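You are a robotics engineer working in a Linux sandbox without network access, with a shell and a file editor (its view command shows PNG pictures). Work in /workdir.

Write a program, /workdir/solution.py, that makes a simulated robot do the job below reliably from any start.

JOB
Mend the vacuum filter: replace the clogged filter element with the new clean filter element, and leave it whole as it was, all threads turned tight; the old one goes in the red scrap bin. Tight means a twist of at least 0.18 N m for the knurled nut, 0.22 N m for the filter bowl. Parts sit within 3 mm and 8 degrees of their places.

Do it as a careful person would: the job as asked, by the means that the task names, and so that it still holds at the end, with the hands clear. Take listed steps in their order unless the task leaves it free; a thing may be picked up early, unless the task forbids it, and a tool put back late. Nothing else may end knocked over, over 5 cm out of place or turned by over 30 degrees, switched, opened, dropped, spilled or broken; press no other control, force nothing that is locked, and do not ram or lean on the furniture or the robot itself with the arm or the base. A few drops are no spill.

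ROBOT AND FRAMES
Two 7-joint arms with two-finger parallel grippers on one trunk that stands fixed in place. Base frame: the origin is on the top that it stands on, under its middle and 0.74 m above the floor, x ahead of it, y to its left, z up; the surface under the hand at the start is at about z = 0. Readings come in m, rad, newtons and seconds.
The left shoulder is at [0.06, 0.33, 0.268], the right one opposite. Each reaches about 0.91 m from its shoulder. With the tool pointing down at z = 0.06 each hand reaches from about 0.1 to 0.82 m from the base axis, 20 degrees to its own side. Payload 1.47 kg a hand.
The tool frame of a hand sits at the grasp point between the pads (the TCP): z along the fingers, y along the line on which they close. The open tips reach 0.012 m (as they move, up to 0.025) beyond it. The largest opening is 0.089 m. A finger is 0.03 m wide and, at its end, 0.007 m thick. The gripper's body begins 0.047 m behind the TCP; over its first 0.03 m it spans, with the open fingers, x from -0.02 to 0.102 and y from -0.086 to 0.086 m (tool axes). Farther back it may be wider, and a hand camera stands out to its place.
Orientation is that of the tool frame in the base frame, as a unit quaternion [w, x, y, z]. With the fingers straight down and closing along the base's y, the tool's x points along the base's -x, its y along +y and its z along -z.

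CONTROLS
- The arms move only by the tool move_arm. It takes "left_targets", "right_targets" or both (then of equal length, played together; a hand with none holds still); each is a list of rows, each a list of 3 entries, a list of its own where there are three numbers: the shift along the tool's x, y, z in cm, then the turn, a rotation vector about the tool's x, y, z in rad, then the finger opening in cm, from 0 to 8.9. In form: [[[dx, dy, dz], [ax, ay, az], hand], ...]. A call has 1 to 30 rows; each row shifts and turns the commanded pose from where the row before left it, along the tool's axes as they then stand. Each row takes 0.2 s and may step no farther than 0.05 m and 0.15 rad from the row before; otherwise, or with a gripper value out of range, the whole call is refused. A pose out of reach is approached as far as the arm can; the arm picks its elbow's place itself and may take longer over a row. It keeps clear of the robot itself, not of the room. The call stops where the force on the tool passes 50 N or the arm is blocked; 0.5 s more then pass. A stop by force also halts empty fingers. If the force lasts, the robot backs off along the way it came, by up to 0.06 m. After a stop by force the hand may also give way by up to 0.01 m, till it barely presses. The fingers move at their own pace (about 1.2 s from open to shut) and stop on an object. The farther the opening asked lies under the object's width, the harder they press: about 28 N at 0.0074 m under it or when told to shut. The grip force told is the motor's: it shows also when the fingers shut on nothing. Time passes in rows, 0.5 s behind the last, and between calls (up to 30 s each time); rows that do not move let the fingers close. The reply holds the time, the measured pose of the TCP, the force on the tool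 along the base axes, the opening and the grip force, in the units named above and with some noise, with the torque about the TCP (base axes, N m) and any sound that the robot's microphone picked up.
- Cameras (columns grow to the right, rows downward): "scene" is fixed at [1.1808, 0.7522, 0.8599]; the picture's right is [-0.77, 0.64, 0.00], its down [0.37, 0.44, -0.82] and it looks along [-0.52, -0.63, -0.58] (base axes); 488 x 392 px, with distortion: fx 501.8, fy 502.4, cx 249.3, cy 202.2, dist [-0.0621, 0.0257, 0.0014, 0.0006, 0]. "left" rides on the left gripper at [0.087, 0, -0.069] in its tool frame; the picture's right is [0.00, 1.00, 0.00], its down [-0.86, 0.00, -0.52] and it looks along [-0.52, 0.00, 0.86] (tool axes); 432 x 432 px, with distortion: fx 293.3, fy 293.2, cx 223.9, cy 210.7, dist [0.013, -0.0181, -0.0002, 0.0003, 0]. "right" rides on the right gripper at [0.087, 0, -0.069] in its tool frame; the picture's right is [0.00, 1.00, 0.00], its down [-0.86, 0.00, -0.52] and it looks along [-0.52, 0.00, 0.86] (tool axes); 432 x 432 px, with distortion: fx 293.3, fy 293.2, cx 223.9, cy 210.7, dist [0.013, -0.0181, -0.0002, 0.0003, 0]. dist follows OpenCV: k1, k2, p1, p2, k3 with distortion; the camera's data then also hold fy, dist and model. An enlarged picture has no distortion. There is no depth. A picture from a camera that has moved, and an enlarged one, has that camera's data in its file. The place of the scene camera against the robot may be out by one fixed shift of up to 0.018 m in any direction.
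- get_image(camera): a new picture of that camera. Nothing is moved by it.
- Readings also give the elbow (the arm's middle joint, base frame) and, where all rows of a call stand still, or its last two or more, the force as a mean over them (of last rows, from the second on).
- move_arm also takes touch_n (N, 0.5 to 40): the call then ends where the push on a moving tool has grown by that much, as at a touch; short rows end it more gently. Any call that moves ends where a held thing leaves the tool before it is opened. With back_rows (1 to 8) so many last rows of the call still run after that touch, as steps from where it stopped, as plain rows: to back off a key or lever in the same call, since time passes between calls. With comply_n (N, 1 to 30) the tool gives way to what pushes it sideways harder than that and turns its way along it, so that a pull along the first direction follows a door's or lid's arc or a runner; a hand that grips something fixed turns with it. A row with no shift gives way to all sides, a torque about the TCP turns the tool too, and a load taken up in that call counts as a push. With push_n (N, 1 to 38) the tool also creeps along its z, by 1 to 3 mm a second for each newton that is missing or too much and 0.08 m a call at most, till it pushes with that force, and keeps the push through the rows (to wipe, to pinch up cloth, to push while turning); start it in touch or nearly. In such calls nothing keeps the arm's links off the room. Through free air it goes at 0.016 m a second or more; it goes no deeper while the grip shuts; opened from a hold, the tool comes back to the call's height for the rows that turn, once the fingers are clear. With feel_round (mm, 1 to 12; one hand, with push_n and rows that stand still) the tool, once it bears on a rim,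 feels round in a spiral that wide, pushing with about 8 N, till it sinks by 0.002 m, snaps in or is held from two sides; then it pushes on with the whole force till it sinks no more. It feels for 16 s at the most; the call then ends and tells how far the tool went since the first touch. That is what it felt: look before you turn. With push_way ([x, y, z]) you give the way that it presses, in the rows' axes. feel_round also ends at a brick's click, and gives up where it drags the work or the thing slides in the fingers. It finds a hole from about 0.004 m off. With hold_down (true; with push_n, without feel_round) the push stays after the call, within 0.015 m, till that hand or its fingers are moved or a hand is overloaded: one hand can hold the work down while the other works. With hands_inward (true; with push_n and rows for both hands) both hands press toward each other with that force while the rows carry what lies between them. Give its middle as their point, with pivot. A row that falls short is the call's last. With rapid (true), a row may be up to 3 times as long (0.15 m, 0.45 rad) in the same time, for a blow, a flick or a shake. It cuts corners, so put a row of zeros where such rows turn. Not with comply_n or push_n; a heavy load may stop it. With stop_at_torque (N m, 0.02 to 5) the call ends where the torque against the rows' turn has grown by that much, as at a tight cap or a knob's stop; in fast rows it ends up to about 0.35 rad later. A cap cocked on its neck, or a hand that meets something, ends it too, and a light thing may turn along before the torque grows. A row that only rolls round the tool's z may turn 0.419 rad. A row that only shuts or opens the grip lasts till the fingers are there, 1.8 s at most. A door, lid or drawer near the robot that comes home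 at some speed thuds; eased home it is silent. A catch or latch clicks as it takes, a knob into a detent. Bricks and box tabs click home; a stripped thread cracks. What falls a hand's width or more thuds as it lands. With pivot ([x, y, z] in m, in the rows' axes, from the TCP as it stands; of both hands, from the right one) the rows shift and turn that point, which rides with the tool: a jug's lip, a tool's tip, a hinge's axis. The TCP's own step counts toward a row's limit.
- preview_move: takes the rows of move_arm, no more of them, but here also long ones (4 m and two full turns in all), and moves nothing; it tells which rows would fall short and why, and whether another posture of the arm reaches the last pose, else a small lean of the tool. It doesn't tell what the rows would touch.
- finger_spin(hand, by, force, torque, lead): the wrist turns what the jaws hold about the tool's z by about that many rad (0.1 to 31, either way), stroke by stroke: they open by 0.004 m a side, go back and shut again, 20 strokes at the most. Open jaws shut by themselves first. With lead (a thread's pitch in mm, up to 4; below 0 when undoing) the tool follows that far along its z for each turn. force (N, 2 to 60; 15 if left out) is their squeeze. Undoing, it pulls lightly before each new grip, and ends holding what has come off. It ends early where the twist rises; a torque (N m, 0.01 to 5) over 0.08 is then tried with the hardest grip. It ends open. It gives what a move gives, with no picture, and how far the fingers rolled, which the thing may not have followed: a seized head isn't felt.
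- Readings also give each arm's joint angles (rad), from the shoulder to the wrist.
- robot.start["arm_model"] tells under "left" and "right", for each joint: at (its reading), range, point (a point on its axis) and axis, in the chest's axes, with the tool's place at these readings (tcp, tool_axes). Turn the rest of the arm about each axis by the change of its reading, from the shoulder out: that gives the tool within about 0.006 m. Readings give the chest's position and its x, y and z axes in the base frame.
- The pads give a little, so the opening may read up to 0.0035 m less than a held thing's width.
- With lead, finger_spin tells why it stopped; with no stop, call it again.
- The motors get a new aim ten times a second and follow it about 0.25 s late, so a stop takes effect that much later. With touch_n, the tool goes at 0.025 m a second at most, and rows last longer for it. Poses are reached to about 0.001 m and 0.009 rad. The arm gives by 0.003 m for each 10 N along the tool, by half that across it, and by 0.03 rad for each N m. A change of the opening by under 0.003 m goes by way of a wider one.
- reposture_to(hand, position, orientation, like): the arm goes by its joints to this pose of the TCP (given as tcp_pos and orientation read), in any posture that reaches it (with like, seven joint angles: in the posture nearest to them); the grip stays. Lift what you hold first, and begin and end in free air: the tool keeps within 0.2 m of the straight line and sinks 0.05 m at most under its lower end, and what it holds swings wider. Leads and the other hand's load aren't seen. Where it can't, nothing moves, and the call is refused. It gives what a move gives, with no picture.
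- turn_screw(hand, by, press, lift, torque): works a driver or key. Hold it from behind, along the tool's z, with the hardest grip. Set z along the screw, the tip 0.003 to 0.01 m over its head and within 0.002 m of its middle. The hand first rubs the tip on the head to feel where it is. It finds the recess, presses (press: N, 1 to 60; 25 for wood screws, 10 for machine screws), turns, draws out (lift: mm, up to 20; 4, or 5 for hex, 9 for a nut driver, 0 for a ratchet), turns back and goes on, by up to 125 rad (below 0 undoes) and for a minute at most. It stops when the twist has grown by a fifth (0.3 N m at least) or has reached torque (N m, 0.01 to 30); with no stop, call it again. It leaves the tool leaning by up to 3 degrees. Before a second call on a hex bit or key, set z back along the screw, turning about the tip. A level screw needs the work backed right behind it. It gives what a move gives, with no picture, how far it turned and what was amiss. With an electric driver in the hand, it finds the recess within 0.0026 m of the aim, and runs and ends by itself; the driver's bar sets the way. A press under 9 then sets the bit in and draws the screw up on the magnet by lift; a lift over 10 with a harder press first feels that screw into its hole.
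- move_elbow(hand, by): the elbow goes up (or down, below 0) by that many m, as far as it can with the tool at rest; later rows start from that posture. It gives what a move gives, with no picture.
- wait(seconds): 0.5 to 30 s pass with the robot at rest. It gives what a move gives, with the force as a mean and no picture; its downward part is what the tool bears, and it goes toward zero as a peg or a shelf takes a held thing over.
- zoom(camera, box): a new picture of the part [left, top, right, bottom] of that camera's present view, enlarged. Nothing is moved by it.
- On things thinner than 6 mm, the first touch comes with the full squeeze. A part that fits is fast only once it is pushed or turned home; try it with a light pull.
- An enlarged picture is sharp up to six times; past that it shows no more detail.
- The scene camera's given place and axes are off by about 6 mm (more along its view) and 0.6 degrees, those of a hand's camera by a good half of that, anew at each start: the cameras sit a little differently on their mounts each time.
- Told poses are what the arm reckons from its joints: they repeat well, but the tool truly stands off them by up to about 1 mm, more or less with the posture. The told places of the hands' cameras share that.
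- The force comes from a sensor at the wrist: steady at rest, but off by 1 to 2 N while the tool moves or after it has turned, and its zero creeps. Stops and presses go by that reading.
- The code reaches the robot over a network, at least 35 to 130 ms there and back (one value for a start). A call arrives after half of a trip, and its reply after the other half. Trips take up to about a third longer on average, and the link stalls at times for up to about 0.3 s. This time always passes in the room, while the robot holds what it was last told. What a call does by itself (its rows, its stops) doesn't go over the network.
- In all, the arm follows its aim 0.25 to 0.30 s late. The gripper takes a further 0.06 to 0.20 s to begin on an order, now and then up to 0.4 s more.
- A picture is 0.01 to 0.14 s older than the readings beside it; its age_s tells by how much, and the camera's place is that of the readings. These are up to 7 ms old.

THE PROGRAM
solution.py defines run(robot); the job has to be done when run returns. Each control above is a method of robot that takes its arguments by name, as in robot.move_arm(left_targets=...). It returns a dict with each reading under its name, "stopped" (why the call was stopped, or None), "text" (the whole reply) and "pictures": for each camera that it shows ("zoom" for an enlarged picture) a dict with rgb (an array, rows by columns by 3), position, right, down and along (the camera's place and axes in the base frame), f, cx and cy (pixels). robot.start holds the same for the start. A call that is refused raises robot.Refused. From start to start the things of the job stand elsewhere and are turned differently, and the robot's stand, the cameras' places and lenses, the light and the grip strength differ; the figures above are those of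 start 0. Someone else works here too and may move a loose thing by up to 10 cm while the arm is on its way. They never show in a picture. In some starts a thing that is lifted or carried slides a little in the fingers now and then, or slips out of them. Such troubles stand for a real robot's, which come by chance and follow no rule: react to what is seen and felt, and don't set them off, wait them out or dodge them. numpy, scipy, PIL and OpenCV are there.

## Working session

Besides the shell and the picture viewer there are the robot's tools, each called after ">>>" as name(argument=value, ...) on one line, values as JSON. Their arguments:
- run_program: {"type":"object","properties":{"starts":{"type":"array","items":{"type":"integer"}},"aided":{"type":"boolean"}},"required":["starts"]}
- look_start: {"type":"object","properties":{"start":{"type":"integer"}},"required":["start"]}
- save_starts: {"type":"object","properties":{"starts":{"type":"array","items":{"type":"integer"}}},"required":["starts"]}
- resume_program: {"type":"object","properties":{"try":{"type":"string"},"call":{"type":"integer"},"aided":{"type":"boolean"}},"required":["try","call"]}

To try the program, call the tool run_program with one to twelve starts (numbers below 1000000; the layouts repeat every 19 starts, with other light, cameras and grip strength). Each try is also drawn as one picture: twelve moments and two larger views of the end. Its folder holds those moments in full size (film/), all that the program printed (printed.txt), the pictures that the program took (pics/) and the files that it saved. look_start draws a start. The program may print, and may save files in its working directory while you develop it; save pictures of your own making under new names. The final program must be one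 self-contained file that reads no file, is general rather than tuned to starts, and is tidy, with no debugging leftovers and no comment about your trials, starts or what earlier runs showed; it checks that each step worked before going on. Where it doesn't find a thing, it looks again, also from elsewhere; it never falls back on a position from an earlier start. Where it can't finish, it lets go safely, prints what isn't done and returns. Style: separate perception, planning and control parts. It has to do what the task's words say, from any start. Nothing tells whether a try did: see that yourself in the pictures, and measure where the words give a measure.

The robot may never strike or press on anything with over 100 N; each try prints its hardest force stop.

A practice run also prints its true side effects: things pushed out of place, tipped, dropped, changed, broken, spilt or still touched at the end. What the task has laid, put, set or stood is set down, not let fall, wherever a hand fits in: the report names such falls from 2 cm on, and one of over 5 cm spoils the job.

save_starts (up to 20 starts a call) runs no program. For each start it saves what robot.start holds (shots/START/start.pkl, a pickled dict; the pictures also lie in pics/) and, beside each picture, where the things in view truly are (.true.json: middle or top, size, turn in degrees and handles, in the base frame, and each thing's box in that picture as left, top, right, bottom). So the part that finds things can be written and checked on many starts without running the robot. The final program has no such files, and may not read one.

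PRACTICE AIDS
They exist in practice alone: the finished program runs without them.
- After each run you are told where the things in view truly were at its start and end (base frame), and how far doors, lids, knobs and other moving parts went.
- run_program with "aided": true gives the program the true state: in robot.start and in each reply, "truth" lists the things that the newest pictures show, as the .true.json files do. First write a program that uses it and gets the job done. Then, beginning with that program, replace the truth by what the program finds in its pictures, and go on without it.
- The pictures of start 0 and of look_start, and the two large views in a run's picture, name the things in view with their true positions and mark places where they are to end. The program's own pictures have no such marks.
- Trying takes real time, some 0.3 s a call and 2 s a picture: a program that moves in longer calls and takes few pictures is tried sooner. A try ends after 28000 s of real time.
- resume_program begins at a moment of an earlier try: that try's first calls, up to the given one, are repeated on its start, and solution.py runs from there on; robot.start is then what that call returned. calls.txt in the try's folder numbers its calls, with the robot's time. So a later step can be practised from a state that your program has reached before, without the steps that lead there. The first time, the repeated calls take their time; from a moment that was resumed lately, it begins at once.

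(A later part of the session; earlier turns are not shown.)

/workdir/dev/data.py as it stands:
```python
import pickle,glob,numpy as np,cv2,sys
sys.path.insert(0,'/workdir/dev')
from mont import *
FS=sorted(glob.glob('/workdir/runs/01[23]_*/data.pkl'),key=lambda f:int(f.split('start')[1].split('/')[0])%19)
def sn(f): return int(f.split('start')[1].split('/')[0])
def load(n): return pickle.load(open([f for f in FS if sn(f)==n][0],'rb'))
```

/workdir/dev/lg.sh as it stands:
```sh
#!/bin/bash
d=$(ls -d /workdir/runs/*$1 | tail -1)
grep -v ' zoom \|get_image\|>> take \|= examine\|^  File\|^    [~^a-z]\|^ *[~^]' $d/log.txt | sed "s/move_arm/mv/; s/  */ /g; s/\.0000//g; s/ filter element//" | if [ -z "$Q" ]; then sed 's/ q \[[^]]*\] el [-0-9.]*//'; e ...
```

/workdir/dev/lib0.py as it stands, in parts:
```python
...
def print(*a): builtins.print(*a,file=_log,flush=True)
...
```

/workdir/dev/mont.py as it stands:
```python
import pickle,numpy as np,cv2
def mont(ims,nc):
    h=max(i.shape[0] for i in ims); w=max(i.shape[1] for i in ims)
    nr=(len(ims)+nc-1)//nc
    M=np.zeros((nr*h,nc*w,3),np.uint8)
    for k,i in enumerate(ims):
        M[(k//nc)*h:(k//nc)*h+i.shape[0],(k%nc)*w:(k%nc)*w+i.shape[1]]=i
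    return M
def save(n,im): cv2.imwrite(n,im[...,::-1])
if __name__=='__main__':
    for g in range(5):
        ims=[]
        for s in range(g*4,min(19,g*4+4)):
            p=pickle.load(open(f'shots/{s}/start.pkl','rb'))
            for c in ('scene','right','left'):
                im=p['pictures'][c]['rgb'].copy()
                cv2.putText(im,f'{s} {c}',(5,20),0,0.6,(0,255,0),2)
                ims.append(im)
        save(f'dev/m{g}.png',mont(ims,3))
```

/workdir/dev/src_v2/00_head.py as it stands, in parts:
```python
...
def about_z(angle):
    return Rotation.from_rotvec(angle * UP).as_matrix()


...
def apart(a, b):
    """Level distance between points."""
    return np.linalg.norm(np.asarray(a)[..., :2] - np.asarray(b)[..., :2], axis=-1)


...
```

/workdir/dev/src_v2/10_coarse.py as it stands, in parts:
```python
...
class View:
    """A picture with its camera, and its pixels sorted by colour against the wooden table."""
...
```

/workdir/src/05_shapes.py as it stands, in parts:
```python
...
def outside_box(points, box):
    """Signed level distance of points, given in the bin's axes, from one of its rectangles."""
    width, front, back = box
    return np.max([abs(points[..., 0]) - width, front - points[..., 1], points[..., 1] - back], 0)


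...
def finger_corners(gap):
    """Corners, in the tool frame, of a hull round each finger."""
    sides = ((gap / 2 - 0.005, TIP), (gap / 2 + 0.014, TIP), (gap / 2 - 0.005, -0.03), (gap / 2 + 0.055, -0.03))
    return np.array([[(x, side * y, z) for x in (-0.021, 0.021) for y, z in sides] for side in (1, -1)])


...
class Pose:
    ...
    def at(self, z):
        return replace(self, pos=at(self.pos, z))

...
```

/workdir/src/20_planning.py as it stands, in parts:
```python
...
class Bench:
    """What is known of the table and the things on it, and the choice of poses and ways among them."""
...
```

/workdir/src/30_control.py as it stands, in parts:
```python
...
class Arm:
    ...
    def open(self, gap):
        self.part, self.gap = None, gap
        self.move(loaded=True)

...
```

View /workdir/runs/030_start217/film.png

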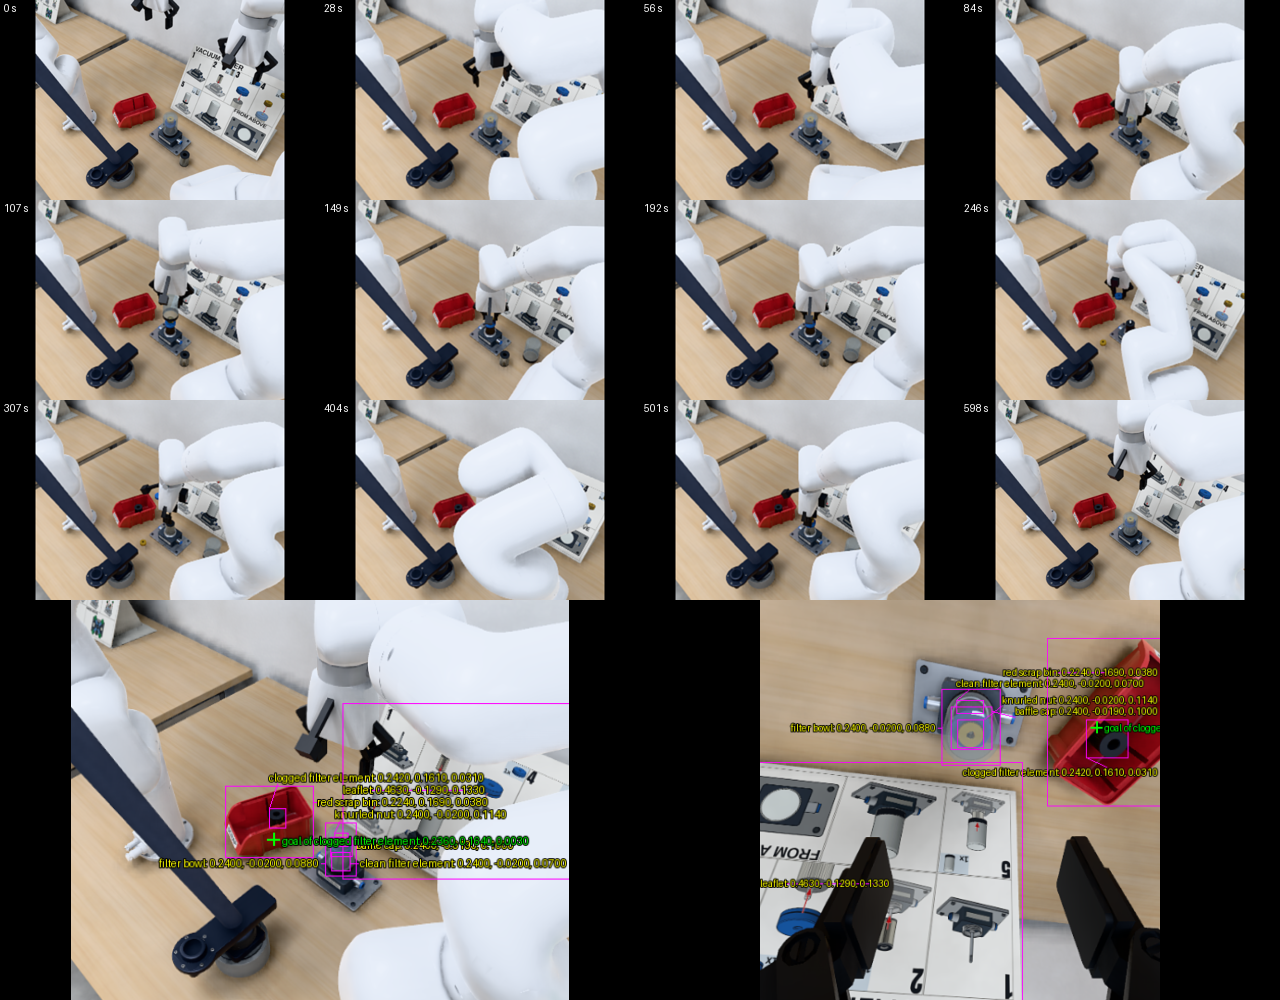

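```bash
cd /workdir && sed -i "s/s\/ filter element\/\/\"/s\/ filter element\/\/; s\/{'hand': '[a-z]*', 'position[^}]*}\/\/\"/" dev/lg.sh && dev/lg.sh 030_start217 | sed -n '170,325p' | cut -c1-150
```

```text
 147 229.8 r mv 1 [240.3 -19.5 120.7] F [0.2, -0.1, 0.3] Tz 0.0 gap 0.0405 25.9 
 = grip Lie[-0.1 0. 26.7][ 0. -0. -1.]
 148 230.8 r mv 2 [240.1 -19.7 153.3] F [0.0, 0.2, -0.3] Tz 0.0 gap 0.0405 25.6 
>> put_aside [right]
 = reachable [[0.1264,Pose[390.4 180.6 26.7],0.40,0.00]] [0.1264,Pose[390.4 180.6 26.7],0.40,0.00] 0.2s
 150 233.3 r mv 1 [240. -19.6 159.7] F [0.1, 0.7, -0.2] Tz -0.01 gap 0.0405 25.8 
 151 235.2 r mv 6 [315.1 80.4 160.4] F [0.2, 0.2, 0.1] Tz -0.02 gap 0.0405 25.8 
 152 238.0 r reposture_t 0  [315. 80. 160.5] F [0.8, -0.3, 3.0] Tz -0.11 gap 0.0405 26.0 
 153 239.8 r mv 6 [390.7 180.9 160.3] F [0.8, -0.2, 2.8] Tz -0.11 gap 0.0405 26.1 
 154 240.8 r mv 2 [390.5 180.8 126.7] F [0.8, 0.0, 2.8] Tz -0.1 gap 0.0405 26.0 
 = fit_held [baffle cap] [0.8802,Lie[390. 181.2 99.9][0. 0. 1.]] 0.3s
 = grip Lie[-0.3 -0. 26.8][ 0. -0. -1.]
>> set_down [Pose[390.4 180.6 26.7],0.40,0.00,0.0597]
 156 246.2 r mv 21 {'touch_n': 3} [390.8 181.2 27. ] F [-0.4, -0.5, 0.7] Tz 0.0 gap 0.0405 26.0 {'stopped': '21 (right hand): touch'}
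 157 247.4 r mv 1 [390.7 181.2 26.9] F [-0.4, -0.2, -0.1] Tz 0.01 gap 0.0597 0.1 
 158 248.8 r mv 3 [390.2 180.4 125.4] F [0.1, -0.5, 0.0] Tz 0.0 gap 0.0597 0.1 
>> scrap []
>> plan_scrapping []
 = reachable [[0.0175,Pose[242.3 161.4 61. ],1.04,0.00]] [0.0175,Pose[242.3 161.4 61. ],1.04,0.00] 0.0s
 = plan_scrapping [] [right,0] 3.6s
>> take_off [clogged element,0]
 = reachable [[0.0248,Pose[240.4 -19.4 100. ],0.44,0.00]] [0.0248,Pose[240.4 -19.4 100. ],0.44,0.00] 0.1s
 161 254.2 r mv 1 [390.2 180.6 160.4] F [-0.2, -0.1, 0.2] Tz 0.0 gap 0.0536 0.1 
 162 256.0 r mv 6 [240.2 -19.6 159.7] F [0.6, 0.1, 0.2] Tz 0.0 gap 0.0536 0.1 
 163 256.8 r mv 1 [240.5 -19.2 152.4] F [0.4, 0.3, 0.1] Tz 0.0 gap 0.0536 0.0 
 = fit_on_stud [clogged element] [0.8049,Lie[240.3 -19.5 41.9][0. 0. 1.]] 0.1s
 165 259.8 r mv 11 {'touch_n': 6} [240.3 -19.4 100.3] F [-0.4, -0.4, -0.1] Tz 0.01 gap 0.0536 0.0 
 166 261.2 r mv 1 [240.3 -19.4 100.5] F [-0.4, -0.3, 0.1] Tz 0.0 gap 0.0337 23.2 
 = grip Lie[ 0.2 -0. 58.6][-0. 0. -1.]
 167 262.6 r mv 4 [240.5 -19.6 186.4] F [-0.3, -0.4, 0.0] Tz 0.0 gap 0.0337 22.8 
>> fetch [clogged element,right,0]
>> put_in_bin []
 = reachable [[0.0178,Pose[242.2 161.2 61.7],1.44,0.00]] [0.0178,Pose[242.2 161.2 61.7],1.44,0.00] 0.2s
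 169 264.7 r mv 1 [240.6 -19.5 200.8] F [-0.1, -0.3, -0.1] Tz 0.0 gap 0.0337 23.4 
 170 266.1 r mv 4 [241. 71.1 200.5] F [-0.2, -0.1, 0.0] Tz 0.01 gap 0.0337 23.4 
 171 267.8 r reposture_t 0  [241. 71.3 200.3] F [-0.5, -0.3, -1.5] Tz 0.04 gap 0.0337 23.7 
 172 269.2 r mv 4 [241.8 161.6 200.2] F [0.0, 0.1, -1.3] Tz 0.05 gap 0.0337 22.8 
 173 270.2 r mv 2 [242.3 161.1 158.9] F [-0.4, 0.4, -1.4] Tz 0.04 gap 0.0337 23.0 
 = fit_held [clogged element] [0.8445,Lie[242.4 161.5 99.6][-0. -0.01 1. ]] 0.4s
 = grip Lie[ 0.2 -0. 59.3][-0. -0. -1.]
>> set_down [Pose[242.2 161.2 61.7],1.44,0.00,0.0441]
 176 275.6 r mv 21 {'touch_n': 3} [242.6 161.4 60.9] F [-0.1, 0.1, 1.0] Tz 0.0 gap 0.0337 23.7 {'stopped': '21 (right hand): touch'}
 177 276.8 r mv 1 [242.6 161.3 60.8] F [0.3, -0.2, 0.1] Tz 0.0 gap 0.0435 0.0 
 178 277.8 r mv 2 [241.3 161. 125.4] F [0.0, 0.3, -0.3] Tz -0.01 gap 0.0435 0.1 
>> install [clean element]
>> fetch [clean element,right,0]
>> pick_up [clean element,right,0]
 = reachable [[0.0231,Pose[ 193. -131.1 58. ],1.88,0.00]] [0.0231,Pose[ 193. -131.1 58. ],1.88,0.00] 0.3s
 = reachable [[0.0231,Pose[ 193. -131.1 58. ],1.88,0.00]] [0.0231,Pose[ 193. -131.1 58. ],1.88,0.00] 0.2s
 181 280.4 r mv 1 [242.2 161.2 160.1] F [0.3, 0.4, 0.0] Tz -0.01 gap 0.0529 0.1 
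 182 283.2 r mv 7 [ 193.4 -131. 161.2] F [-0.2, 0.4, -0.8] Tz 0.02 gap 0.0529 0.1 
 183 284.2 r mv 1 [ 193. -131. 126.6] F [-0.2, -0.1, -0.7] Tz 0.02 gap 0.0529 0.1 
 = fit_near [clean element] [0.8825,Lie[ 192.5 -131. 0. ][-0. 0. 1.]] 0.2s
 185 286.0 r mv 1 [ 193. -131. 125.6] F [-0.4, 0.1, -0.8] Tz 0.03 gap 0.0529 0.0 
 186 289.4 r mv 14 {'touch_n': 4} [ 192.3 -131.2 58.6] F [0.4, 0.0, 0.0] Tz 0.0 gap 0.0529 0.1 
 = fit_near [clean element] [0.9109,Lie[ 192.6 -130.6 -0. ][-0. 0. 1.]] 0.2s
 188 291.0 r mv 1 [ 192.3 -131.2 58.6] F [0.0, -0.2, 0.1] Tz 0.01 gap 0.034 25.2 
 = grip Lie[ 0.5 0. 58.6][-0. -0. -1.]
 189 292.6 r mv 5 [ 192. -131.1 159. ] F [0.2, -0.1, 0.1] Tz 0.0 gap 0.034 24.8 
>> put_on []
 = reachable [[0.0248,Pose[240.6 -19.9 100.6],1.94,0.00]] [0.0248,Pose[240.6 -19.9 100.6],1.94,0.00] 0.1s
 191 294.0 r mv 2 [ 192.1 -131.2 199.8] F [0.1, 0.0, -0.4] Tz -0.01 gap 0.034 25.6 
 192 295.6 r mv 5 [239.9 -19.4 200.1] F [0.5, -0.2, 0.2] Tz 0.0 gap 0.034 25.2 
 193 296.4 r mv 1 [240. -19.7 185.6] F [0.5, -0.1, -0.3] Tz 0.0 gap 0.034 25.5 
 = fit_held [clean element] [0.7679,Lie[240.6 -20.2 125.6][-0.01 -0. 1. ]] 0.3s
 = grip Lie[-0.6 0. 60. ][-0. 0. -1.]
 195 297.5 r mv 1 [239.5 -18.7 178.8] F [0.1, -0.2, 0.0] Tz 0.0 gap 0.034 25.5 
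 196 301.5 r mv 17 {'touch_n': 7} [239.9 -18.4 106.7] F [0.1, 0.1, -0.6] Tz 0.0 gap 0.034 25.5 {'stopped': '17 (right hand): touch'}
 = fit_held [clean element] [0.7085,Lie[240.6 -18.7 47.2][-0.01 -0. 1. ]] 0.3s
 = grip Lie[-0.5 0. 59.5][-0. 0. -1.]
 198 304.1 r mv 1 {'push_n': 8, 'feel_round': 4} [240.3 -18.5 101. ] F [0.0, -0.2, 0.0] Tz 0.0 gap 0.034 25.1 {'stopped': '1 (right hand): it sank and
 = fit_held [clean element] [0.6779,Lie[240.2 -18.5 41.4][0. 0. 1.]] 0.3s
 = grip Lie[ 0.1 -0. 59.6][-0. 0. -1.]
 200 305.8 r mv 1 [240.4 -18.4 101. ] F [0.1, -0.4, -0.3] Tz 0.0 gap 0.0529 0.1 
 201 306.8 r mv 2 [240.4 -18.5 152.1] F [0.2, -0.1, -0.3] Tz -0.01 gap 0.0529 0.0 
 = fit_on_stud [clean element] [0.8360,Lie[240.4 -19.1 42. ][ 0. -0. 1.]] 0.2s
>> install [baffle cap]
>> fetch [baffle cap,right,0]
>> pick_up [baffle cap,right,0]
 = reachable [[0.0240,Pose[390.6 181.1 26.5],0.40,0.00]] [0.0240,Pose[390.6 181.1 26.5],0.40,0.00] 0.2s
 205 308.7 r mv 1 [240.1 -19. 159.5] F [0.1, 0.1, -0.1] Tz -0.01 gap 0.06 0.0 
 206 309.9 r mv 3 [315.3 81.3 159.3] F [0.2, 0.0, -0.1] Tz -0.01 gap 0.06 0.0 
 207 312.4 r reposture_t 0  [315.1 81.5 159.6] F [0.4, -0.1, 2.3] Tz -0.07 gap 0.06 0.0 
 208 313.6 r mv 3 [390.9 181.3 160. ] F [0.7, -0.3, 1.7] Tz -0.08 gap 0.06 0.0 
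 209 315.2 r mv 1 [391.4 181.4 125.9] F [0.6, 0.1, 2.4] Tz -0.08 gap 0.06 0.0 
 = fit_near [baffle cap] [0.8701,Lie[390. 181.8 0. ][0. 0. 1.]] 0.2s
 211 317.0 r mv 1 [389.7 181.5 125. ] F [0.7, -0.3, 2.1] Tz -0.08 gap 0.06 0.0 
 212 321.6 r mv 20 {'touch_n': 4} [390.5 181.6 26.4] F [0.0, -0.2, 0.3] Tz 0.0 gap 0.06 0.1 
 = fit_near [baffle cap] [0.0698,Lie[382.6 186.4 0. ][0. 0. 1.]] 0.2s
!! pick_up Lost('the baffle cap is not where it was')
 214 323.2 r mv 3 [390. 181.8 125.8] F [0.4, 0.3, 0.0] Tz 0.0 gap 0.06 0.1 
>> locate [baffle cap]
 215 325.1 r mv 3 [389.9 176.1 217.6] F [0.1, -0.4, -0.3] Tz 0.0 gap 0.0887 0.0 
 216 327.6 r reposture_t 0  [390.1 176. 217.8] F [-0.1, 0.1, -0.7] Tz 0.02 gap 0.0887 0.0 
 217 328.8 r mv 3 [389.8 169.2 308.9] F [0.1, 0.1, -1.0] Tz 0.03 gap 0.0887 0.0 
 219 332.1 r reposture_t 0  [389.7 170.1 309.7] F [-0.1, 0.0, -0.8] Tz 0.03 gap 0.0887 0.1 
 221 335.3 r reposture_t 0  [390.4 169.4 309.8] F [-1.4, 0.7, -5.0] Tz 0.17 gap 0.0887 0.2 
 = suspects [[.,.,.]] [[0.4825 0.1576 0.01 ],[0.4505 0.1576 0.05 ]] 0.6s
>> examine [baffle cap,[0.4825 0.1576 0.01 ]]
 223 337.2 r mv 2 [449.8 125.2 310. ] F [-1.0, 0.6, -4.8] Tz 0.16 gap 0.0887 0.0 
 225 340.4 r reposture_t 0  [450.1 124.7 310. ] F [-0.2, 0.1, -0.4] Tz 0.02 gap 0.0887 0.2 
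 227 343.7 r reposture_t 0  [449.7 124.8 309.7] F [-0.2, 0.1, -0.9] Tz 0.03 gap 0.0887 0.0 
 = fit_anyhow [baffle cap] [0.7722,Lie[483.4 155.5 0. ][0. 0. 1.]] 5.2s
>> install [baffle cap]
>> fetch [baffle cap,right,0]
>> pick_up [baffle cap,right,0]
 = reachable [[0.0236,Pose[483.4 155.5 26.5],1.15,0.00]] [0.0236,Pose[483.4 155.5 26.5],1.15,0.00] 0.0s
 231 350.7 r mv 3 [466.3 140.2 217.1] F [-0.4, -0.1, -0.2] Tz 0.03 gap 0.06 0.0 
 232 354.2 r reposture_t 0  [466.5 140.2 217.3] F [-0.3, -0.1, -0.8] Tz 0.03 gap 0.06 0.1 
 233 355.6 r mv 3 [483.6 155.1 124.9] F [-0.3, 0.2, -0.4] Tz 0.03 gap 0.06 0.1 
 = fit_near [baffle cap] [0.8432,Lie[483.1 155.4 0. ][0. 0. 1.]] 0.2s
 235 356.6 r mv 1 [483.5 155. 125.4] F [-0.1, 0.0, -0.4] Tz 0.03 gap 0.06 0.0 
 236 361.2 r mv 20 {'touch_n': 4} [483.3 155.3 26.9] F [-0.2, 0.3, -0.2] Tz 0.0 gap 0.06 0.0 
 = fit_near [baffle cap] [0.9307,Lie[483.3 155.6 0. ][0. 0. 1.]] 0.2s
 238 362.9 r mv 1 [483.4 155.5 27.3] F [-0.2, 0.4, 0.1] Tz 0.0 gap 0.0396 22.7 
 = grip Lie[ 0. -0. 27.3][ 0. -0. -1.]
 239 364.6 r mv 5 [483.3 155.4 128.2] F [-0.1, -0.3, -0.5] Tz -0.01 gap 0.0396 22.7 
>> put_on []
 = reachable [[0.0250,Pose[240.4 -19.4 121.3],1.34,0.00]] [0.0250,Pose[240.4 -19.4 121.3],1.34,0.00] 0.2s
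 241 366.4 r mv 3 [482.7 154.9 181. ] F [0.0, 0.1, -0.9] Tz -0.01 gap 0.0396 22.7 
 242 369.4 r mv 12 [240.1 -19.7 180.8] F [-0.8, 0.3, -0.5] Tz 0.0 gap 0.0396 23.2 
 243 370.4 r mv 2 [240.2 -19.3 155.3] F [-0.4, 0.2, -0.6] Tz 0.01 gap 0.0396 22.5 
 = fit_held [baffle cap] [0.8866,Lie[240.1 -19.4 128. ][-0. 0. 1.]] 0.3s
 = grip Lie[-0. -0. 27.3][ 0. -0. -1.]
 245 371.6 r mv 1 [240.2 -19.1 147.9] F [-0.5, -0.1, -0.7] Tz 0.01 gap 0.0396 22.8 
 246 373.8 r mv 7 {'touch_n': 7} [240.3 -19.1 121.1] F [0.2, -0.3, 0.7] Tz 0.0 gap 0.0396 23.0 {'stopped': '7 (right hand): touch'}
 247 375.4 r mv 1 [240.3 -19.1 121.1] F [0.4, -0.5, 0.1] Tz 0.0 gap 0.06 0.1 
 248 376.2 r mv 1 [240.2 -19.5 152.8] F [0.0, 0.0, 0.4] Tz 0.0 gap 0.06 0.1 
 = fit_on_stud [baffle cap] [0.8774,Lie[240.3 -19.2 93.9][-0. 0. 1.]] 0.2s
>> install [knurled nut]
>> fetch [knurled nut,right,0]
>> pick_up [knurled nut,right,0]
 = reachable [[0.0208,Pose[150.2 41. 26.5],2.53,0.00]] [0.0208,Pose[150.2 41. 26.5],2.53,0.00] 0.1s
 252 378.4 r mv 1 [240.7 -19.6 160.2] F [-0.3, 0.3, 0.1] Tz 0.0 gap 0.044 0.1 
 253 379.4 r mv 2 [195.4 10.9 160.4] F [0.0, -0.2, -0.3] Tz 0.0 gap 0.044 0.0 
 254 381.2 r reposture_t 0  [195.7 10.8 160.3] F [-0.4, 0.4, -2.4] Tz 0.07 gap 0.044 0.2 
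 255 382.2 r mv 2 [149.9 41.2 160.3] F [-0.9, 0.4, -2.5] Tz 0.08 gap 0.044 0.0 
 256 383.0 r mv 1 [149.7 41. 124.8] F [-0.4, 0.0, -2.7] Tz 0.08 gap 0.044 0.0 
 = fit_near [knurled nut] [0.8984,Lie[150.5 41.6 -0. ][ 0. -0. 1.]] 0.2s
 258 384.0 r mv 1 [150.7 41.5 124.9] F [-0.7, 0.3, -2.7] Tz 0.09 gap 0.044 0.1 
 259 388.6 r mv 20 {'touch_n': 4} [150.4 41.5 27.1] F [0.4, -0.4, 0.2] Tz -0.01 gap 0.044 0.0 
 = fit_near [knurled nut] [0.9544,Lie[150. 41.6 -0. ][ 0. -0. 1.]] 0.2s
 261 390.3 r mv 1 [150.4 41.3 27. ] F [0.1, -0.7, 0.5] Tz 0.0 gap 0.0252 26.0 
 = grip Lie[ 0.6 0. 27. ][-0. -0. -1.]
 262 391.9 r mv 5 [149.9 41.4 127.4] F [-0.4, -0.1, -0.3] Tz 0.0 gap 0.0252 26.2 
>> put_on []
 = reachable [[0.0250,Pose[241. -19.2 138.5],3.44,0.00]] [0.0250,Pose[241. -19.2 138.5],3.44,0.00] 0.1s
 264 393.2 r mv 2 [150.4 41.1 160.6] F [0.0, 0.0, -0.4] Tz -0.01 gap 0.0252 26.0 
 265 394.4 r mv 3 [196. 11.1 160.5] F [0.1, 0.2, 0.0] Tz -0.02 gap 0.0248 25.0 
 266 396.6 r reposture_t 0  [195.5 11.2 159.9] F [-0.8, 0.4, -3.3] Tz 0.1 gap 0.0248 25.4 
 267 397.8 r mv 3 [240.8 -20.1 159.9] F [-0.5, 0.1, -3.0] Tz 0.09 gap 0.0248 25.9 
 268 398.6 r mv 1 [241.5 -19.6 154.1] F [-0.6, 0.2, -3.0] Tz 0.08 gap 0.0248 25.5 
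 = fit_held [knurled nut] [0.9239,Lie[242.8 -18.1 127.9][ 0.01 -0. 1. ]] 0.4s
 = grip Lie[-1.8 0. 26.2][-0. 0. -1.]
 270 399.8 r mv 1 [238.3 -20.3 145.4] F [-0.6, 0.0, -2.6] Tz 0.08 gap 0.0248 26.2 
 271 401.0 r mv 3 {'touch_n': 3} [238.2 -20.8 138. ] F [-0.1, -0.2, 0.4] Tz 0.0 gap 0.0252 25.8 {'stopped': '3 (right hand): touch'}
```

>>> run_program(starts=[217], aided=true)

```text
start 217: the program ran to its end; ended at 579 s after 369 calls; force stops 0; side effects: none; picture: runs/031_start217/film.png
truly, at the start (base frame, m): clean filter element middle [0.192, -0.131, 0.028], turned -73.0 degrees; baffle cap middle [0.24, -0.02, 0.1], turned -90.0 degrees; knurled nut middle [0.24, -0.02, 0.114], turned -90.0 degrees; filter bowl middle [0.24, -0.02, 0.088], turned -90.0 degrees; clogged filter element middle [0.24, -0.02, 0.07], turned -90.0 degrees; red scrap bin top [0.236, 0.164, 0.003], turned -112.0 degrees; leaflet middle [0.471, -0.115, 0.133], turned -88.0 degrees; red scrap bin middle [0.224, 0.169, 0.038], turned -112.0 degrees
truly, at the end (base frame, m): clean filter element middle [0.24, -0.02, 0.07], turned -69.0 degrees; baffle cap middle [0.24, -0.02, 0.1], turned 167.0 degrees; knurled nut middle [0.24, -0.02, 0.114], turned 95.0 degrees; filter bowl middle [0.24, -0.02, 0.088], turned 52.0 degrees; clogged filter element middle [0.242, 0.162, 0.031], turned -32.0 degrees; red scrap bin top [0.236, 0.164, 0.003], turned -112.0 degrees; leaflet middle [0.471, -0.115, 0.133], turned -88.0 degrees; red scrap bin middle [0.224, 0.169, 0.038], turned -112.0 degrees
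The element is changed, nut and bowl are tight, and the old element is in the bin.
```

```bash
cd /workdir && Q=1 dev/lg.sh 031_start217 | grep -v 'T [a-km-z]' | grep -B14 'T leaflet' | cut -c1-170 | tail -60
```

```text
>> survey []
>> first_views []
 1 1.3 l reposture_t 0  [361.9 148.9 405.5] F [0.5, -0.1, 0.0] Tz 0.0 gap 0.0887 0.0 q [ 0.6 -0.4 -0. 1.9 -0. 1.6 -2.1] el 0.0 
 T leaflet [0.471, -0.115, 0.133] tilt 0 yaw -88.0 [0.0, 0.265]
```

```bash
cd /workdir && ls runs/030_start217/film/ && python3 -c "
import cv2,glob,numpy as np
fs=sorted(glob.glob('runs/030_start217/film/*.png'))
ims=[cv2.imread(f) for f in fs]
ims=[i for i in ims if i.shape==ims[0].shape]
print(len(ims),ims[0].shape)
d=[cv2.addWeighted(i,0.5,255-ims[0],0.5,0) for i in ims[:12]]
cv2.imwrite('dev/m.png',cv2.resize(np.vstack([np.hstack(d[i:i+4]) for i in (0,4,8)]),None,fx=0.75,fy=0.75))
"
```

```text
00_0s.png
01_28s.png
02_56s.png
03_84s.png
04_107s.png
05_149s.png
06_192s.png
07_246s.png
08_307s.png
09_404s.png
10_501s.png
11_598s.png
12 (400, 640, 3)
```

View /workdir/dev/m.png

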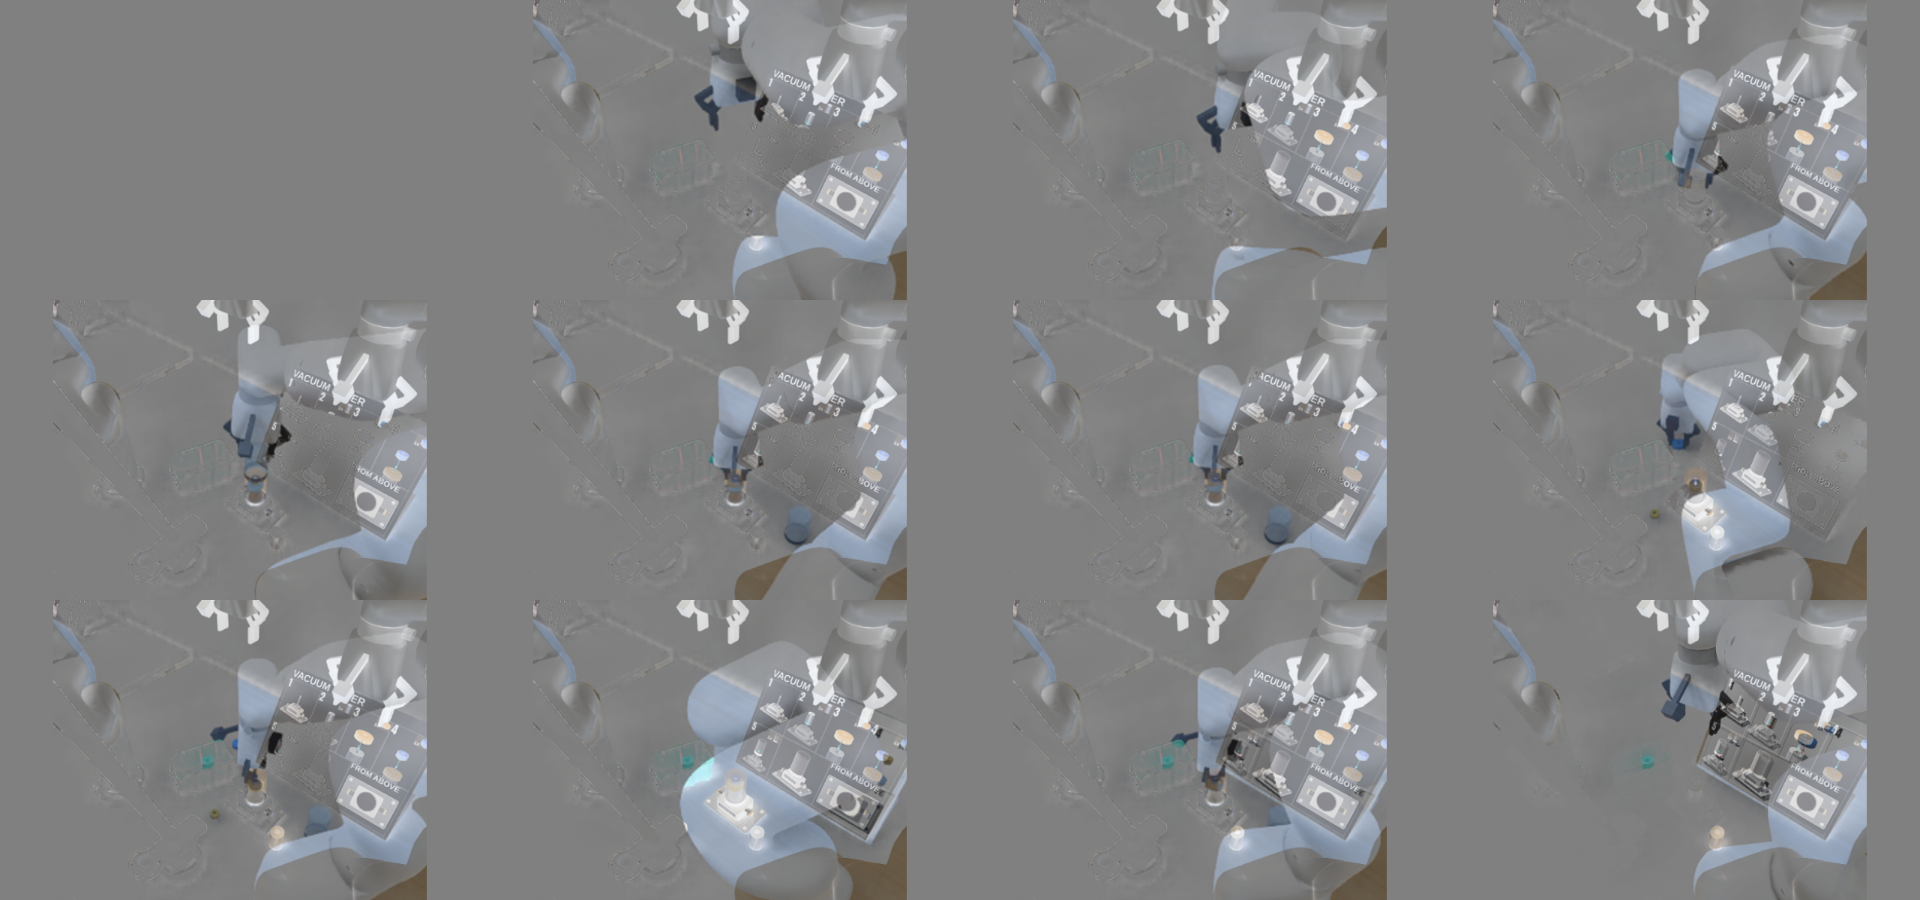

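```bash
cd /workdir && cat dev/sol.py; python3 -c "
import json,glob
for f in sorted(glob.glob('shots/8/pics/*scene*.true.json')):
    for t in json.load(open(f)) if isinstance(json.load(open(f)),list) else json.load(open(f)).get('things',[]):
        if 'leaf' in t['name']: print(t)
"; cat dev/state.py; cat dev/t9.py
```

```text
import os; os.environ["OMP_NUM_THREADS"]=os.environ["OPENBLAS_NUM_THREADS"]="1"
import sys,types,glob,pickle,time,numpy as np,cv2
sys.path.insert(0,'/workdir/dev')
from mont import mont,save
from state import records
S=types.ModuleType('sol_'); sys.modules['sol_']=S
exec(compile(''.join(open(f).read() for f in sorted(glob.glob('/workdir/src/*.py'))),'/workdir/solution.py','exec'),S.__dict__)
globals().update({k:v for k,v in S.__dict__.items() if not k.startswith('__')})
np.set_printoptions(precision=3,suppress=True,linewidth=200)
NAMES={'filter bowl':BOWL,'knurled nut':NUT,'baffle cap':CAP,'clean filter element':NEW,'clogged filter element':OLD}
def tool(r,side): return np.array(r[side+'_tcp_pos']),Rotation.from_quat(np.roll(r[side+'_orientation'],-1)).as_matrix()
def draw(view,part,lies,size=400,text=''):
    k=size/view.rgb.shape[0]; im=cv2.resize(view.rgb,None,fx=k,fy=k,interpolation=cv2.INTER_AREA if k<1 else cv2.INTER_CUBIC)
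    for lie,col in zip(lies,((0,255,0),(255,0,255),(255,255,0))):
        for u,v in (view.project(part_edges(part,lie,view.eye)[0])[0]+.5)*k-.5: cv2.circle(im,(int(round(u)),int(round(v))),0,col,-1)
    cv2.putText(im,text,(2,12),0,.45,(0,255,0)); return im
def calls(run): return {n:(name,k,r) for n,name,k,r in records(glob.glob(f'/workdir/runs/*{run}')[-1].split('/')[-1])}
def zoomview(C,n,shift=0.0): return View(C[n][2]['pictures']['zoom'],shift)
def asview(d): v=object.__new__(View); v.__dict__.update(d); return v
def dataset(kind):
    out=[]
    for f in sorted(glob.glob('/workdir/runs/*/ds.pkl')):
        with open(f,'rb') as h:
            try:
                while True:
                    x=pickle.load(h)
                    if x[0]==kind: out.append((f.split('/')[-2],{p.name:p for p in NAMES.values()}[x[1]],x[2],[asview(d) for d in x[3]],*x[4:]))
            except EOFError: pass
    return out
import re,os
def nums(s): return np.array([float(x) for x in re.findall(r'-?\d+\.?\d*(?:e-?\d+)?',s)])
def exams(pattern):
    """(run, call, part, views, middle, logged match, logged lie) of each examine in the runs."""
    out=[]
    for d in sorted(glob.glob(f'/workdir/runs/{pattern}')):
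        if not os.path.exists(d+'/exams.pkl'):
            res=[]; shift=None; z=[]; C=None
            for l in open(d+'/log.txt'):
                if '= stud' in l: shift=nums(l)[3:]
                elif l.startswith('>> examine'): name=l.split('[')[1].split(',')[0]; mid=nums(l); z=[]
                elif ' zoom ' in l: z.append(int(l.split()[0]))
                elif '= fit_anyhow' in l and shift is not None:
                    C=C or calls(d.split('/')[-1]); vs=[]
                    for n in z:
                        cam=C[n][1]['camera']; m=n-1
                        while isinstance(C[m][2],str) or cam+'_tcp_pos' not in C[m][2]: m-=1
                        vs.append((C[n][2]['pictures']['zoom'],tool(C[m][2],cam)[1]@shift))
                    res.append((z[0],name,vs,mid,nums(l)))
            pickle.dump(res,open(d+'/exams.pkl','wb'))
        for n,name,vs,mid,x in pickle.load(open(d+'/exams.pkl','rb')):
            out.append((d.split('/')[-1],n,{p.name:p for p in NAMES.values()}[name],[View(*v) for v in vs],mid,x[0],Lie(x[1:4]/1e3,unit(x[4:7]))))
    return out
def revive(x):
    if isinstance(x,list): return [revive(i) for i in x]
    if not isinstance(x,tuple): return x
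    if x[0]=='@part': return {p.name:p for p in NAMES.values()}[x[1]]
    if x[0]=='@tuple': return tuple(revive(i) for i in x[1])
    o=object.__new__(getattr(S,x[1])); o.__dict__.update({k:revive(v) for k,v in x[3].items()}); return o
def fits(pattern):
    return [(f.split('/')[-2],n,name,revive(a),revive(r)) for f in sorted(glob.glob(f'/workdir/runs/{pattern}/fits.pkl')) for n,name,a,r in pickle.load(open(f,'rb'))]
def crop(v,p,lie,size=400,text=''):
    c,d=v.project(lie.middle(p)); h=(np.hypot(p.radius,p.height/2)+.002)*v.focal[0]/d; k=size/(2*h)
    im=cv2.warpAffine(v.rgb,np.array([[k,0,size/2-k*c[0]],[0,k,size/2-k*c[1]]]),(size,size),flags=cv2.INTER_CUBIC)
    for u,w in (v.project(part_edges(p,lie,v.eye)[0])[0]-c)*k+size/2: cv2.circle(im,(int(round(u)),int(round(w))),1,(255,0,0),-1)
    cv2.putText(im,text,(2,12),0,.45,(0,255,0)); return im
{'name': 'leaflet', 'centre': [0.471, -0.115, 0.133], 'size': [0.42, 0.193, 0.265], 'yaw': -88.0, 'tilt': 0, 'foot_top_z': [0.0, 0.265], 'box': [109, 27, 312, 238]}
import os; os.environ["OMP_NUM_THREADS"]=os.environ["OPENBLAS_NUM_THREADS"]="1"
"""state.py RUN CALL: replay the run's own program on its recording, dump the Job as it stands after that call."""
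import sys, pickle, os, gc, numpy as np, tempfile
def records(run):
    out=[]
    with open(f'/workdir/runs/{run}/rec.pkl','rb') as f:
        try:
            while True: out.append(pickle.load(f))
        except EOFError: return out
class Stop(BaseException): pass
def plain(x):
    n=type(x).__name__
    if n=='Part': return ('@part',x.name)
    if n in('_Proxy','Fake'): return ('@robot',)
    if n in('Job','Arm','Bench','Lie','Pose','View'): return ('@obj',n,id(x),{k:plain(v) for k,v in vars(x).items() if k not in('colours','troubles')})
    if isinstance(x,dict): return ('@dict',[(plain(k),plain(v)) for k,v in x.items()])
    if isinstance(x,list): return [plain(i) for i in x]
    if isinstance(x,tuple): return ('@tuple',[plain(i) for i in x])
    return x
if __name__=='__main__':
    run,N=sys.argv[1],int(sys.argv[2]); R=records(run)
    base=R[0][0]
    class Fake:
        class Refused(Exception): pass
        start=R[0][3]; n=0
        def __getattr__(s,name):
            def f(**k):
                s.n+=1
                if base+s.n>N: raise Stop
                assert R[s.n][1]==name,(s.n,name,R[s.n][1])
                if isinstance(R[s.n][3],str): raise Fake.Refused(R[s.n][3])
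                return R[s.n][3]
            return f
    os.chdir(tempfile.mkdtemp())
    import types; m=types.ModuleType('sol'); sys.modules['sol']=m; G=m.__dict__
    exec(open(f'/workdir/runs/{run}/solution.py').read(),G)
    jobs=[]; init=G['Job'].__init__
    def grab(s,*a): jobs.append(s); init(s,*a)
    G['Job'].__init__=grab
    try: G['run'](Fake())
    except Stop: pass
    os.makedirs('/workdir/dev/states',exist_ok=True)
    pickle.dump(plain(jobs[-1]),open(f'/workdir/dev/states/{run}_{N}.pkl','wb'))
    j=jobs[-1]; print([p.name for p in j.bench.fitted],{p.name:l.foot.round(3) for p,l in j.bench.loose.items()},j.arm.side,j.arm.part and j.arm.part.name)
from data import *
import time,types
m=types.ModuleType('sol'); sys.modules['sol']=m
exec(''.join(open(f).read() for f in sorted(glob.glob('/workdir/src/*.py'))),m.__dict__)
globals().update({k:v for k,v in m.__dict__.items() if not k.startswith('__')})
np.set_printoptions(precision=3,suppress=True,linewidth=200)
def V(x): return View(x['pic'],0,finger_corners(float(x['gap']))@x['R'].T+x['p'])
def one(f):
    d=pickle.load(open(f,'rb')); D=d['D']
    T={t['name']:t for x in D[::-1] for t in x['truth'] if 'centre' in t}
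    vs=[V(D[i]) for i in (0,2,4,5,7,9,10,11,13)]
    t0=time.time()
    F=at(T['filter bowl']['centre'],0); b=Bench(vs,F); t1=time.time()
    b.lose(NEW,F); c=b.suspects(vs,NEW); t2=time.time()
    E=at(T['clean filter element']['centre'],0)
    b.note(NEW,Lie(E,UP)); main=b.handiest_side()
    out=[]
    for p in (BOWL,NUT,CAP):
        b.fitted.remove(p)
        grip=Lie((PAD+p.hold)*UP,-UP)
        o=b.resting_poses(main,main,p,grip,0.0)
        b.note(p,Lie(at(o[0][1].pos,0),UP)); out.append(round(float(o[0][0]),3))
    t3=time.time()
    sp={s:b.scrap_poses(s) for s in SHOULDERS}; t4=time.time()
    g={s:b.grip_poses(s,NEW,0.0,0.0) for s in SHOULDERS}; t5=time.time()
    fm=lambda o:(round(float(o[0][0]),4),round(o[0][1].tilt,2)) if o else None
    msg=f"{sn(f)%19:2d} {sn(f)} {main} Eerr {[int(apart(p,E)*1e3) for p in c]} rest {out} scrap {[fm(sp[s]) for s in (main,OTHER[main])]} grip {[fm(g[s]) for s in (main,OTHER[main])]} look {int(1e3*apart(b.lookout(main,F),F))} {int(1e3*apart(b.lookout(main,E),E))} t {np.round(np.diff([t0,t1,t2,t3,t4,t5]),1)}"
    P=grid((.4,0),.6,.005); cl=b.clearance(main,P+.005*UP); im=np.dstack([np.clip(cl*2000+60,0,255)*(cl>0)]*3).astype(np.uint8)
    im[...,0][b.lookup(b.inland,P)<0.001]=120
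    for p,col in((BOWL,(0,255,255)),(NUT,(255,200,0)),(CAP,(0,0,255)),(NEW,(255,0,255))): im[apart(P,b.loose[p].foot)<p.radius]=col
    im=im[::-1,::-1].copy(); cv2.putText(im,str(sn(f)%19)+main,(2,12),0,.4,(0,255,0))
    return msg,im
if __name__=='__main__':
    from multiprocessing import Pool
    R=Pool(4).map(one,FS)
    for r in R: print(r[0])
    save('/workdir/dev/m.png',mont([r[1] for r in R],7))
```

```bash
cd /workdir/dev && cat data.py | head -20; cat > t21.py <<'E'
from data import FS,sn
from sol import *
def V(x): return View(x['pic'],0,finger_corners(float(x['gap']))@x['R'].T+x['p'])
def load(f):
    d=pickle.load(open(f,'rb')); D=d['D']
    T={t['name']:t for x in D[::-1] for t in x['truth'] if 'centre' in t}
    vs=[V(D[i]) for i in (0,2,4,5,7,9,10,11,13)]
    return T,vs,d
def one(f):
    T,vs,d=load(f)
    F=at(T['filter bowl']['centre'],0); b=Bench(vs,F)
    im=np.dstack([b.bare*150+50*(b.inland>0)]*3).astype(np.uint8)
    L=T['leaflet']; loc=(b.cells-at(L['centre'],0))@about_z(np.radians(L['yaw']))
    o=outside_box(loc,(L['size'][0]/2,-L['size'][1]/2,L['size'][1]/2))
    im[abs(o)<0.003]=(255,0,0); im[apart(b.cells,F)<0.015]=(0,0,255); im[(abs(o)<0.003)&(loc[...,1]<-0.09)]=(0,255,0)
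    im=im[::-1,::-1][:240].copy(); cv2.putText(im,f"{sn(f)%19} {L['size']}",(2,12),0,.4,(0,255,0))
    return im
if __name__=='__main__':
    from multiprocessing import Pool
    save('m.png',mont(Pool(2).map(one,FS),5))
E
python3 t21.py
```

```text
import pickle,glob,numpy as np,cv2,sys
sys.path.insert(0,'/workdir/dev')
from mont import *
FS=sorted(glob.glob('/workdir/runs/01[23]_*/data.pkl'),key=lambda f:int(f.split('start')[1].split('/')[0])%19)
def sn(f): return int(f.split('start')[1].split('/')[0])
def load(n): return pickle.load(open([f for f in FS if sn(f)==n][0],'rb'))
```

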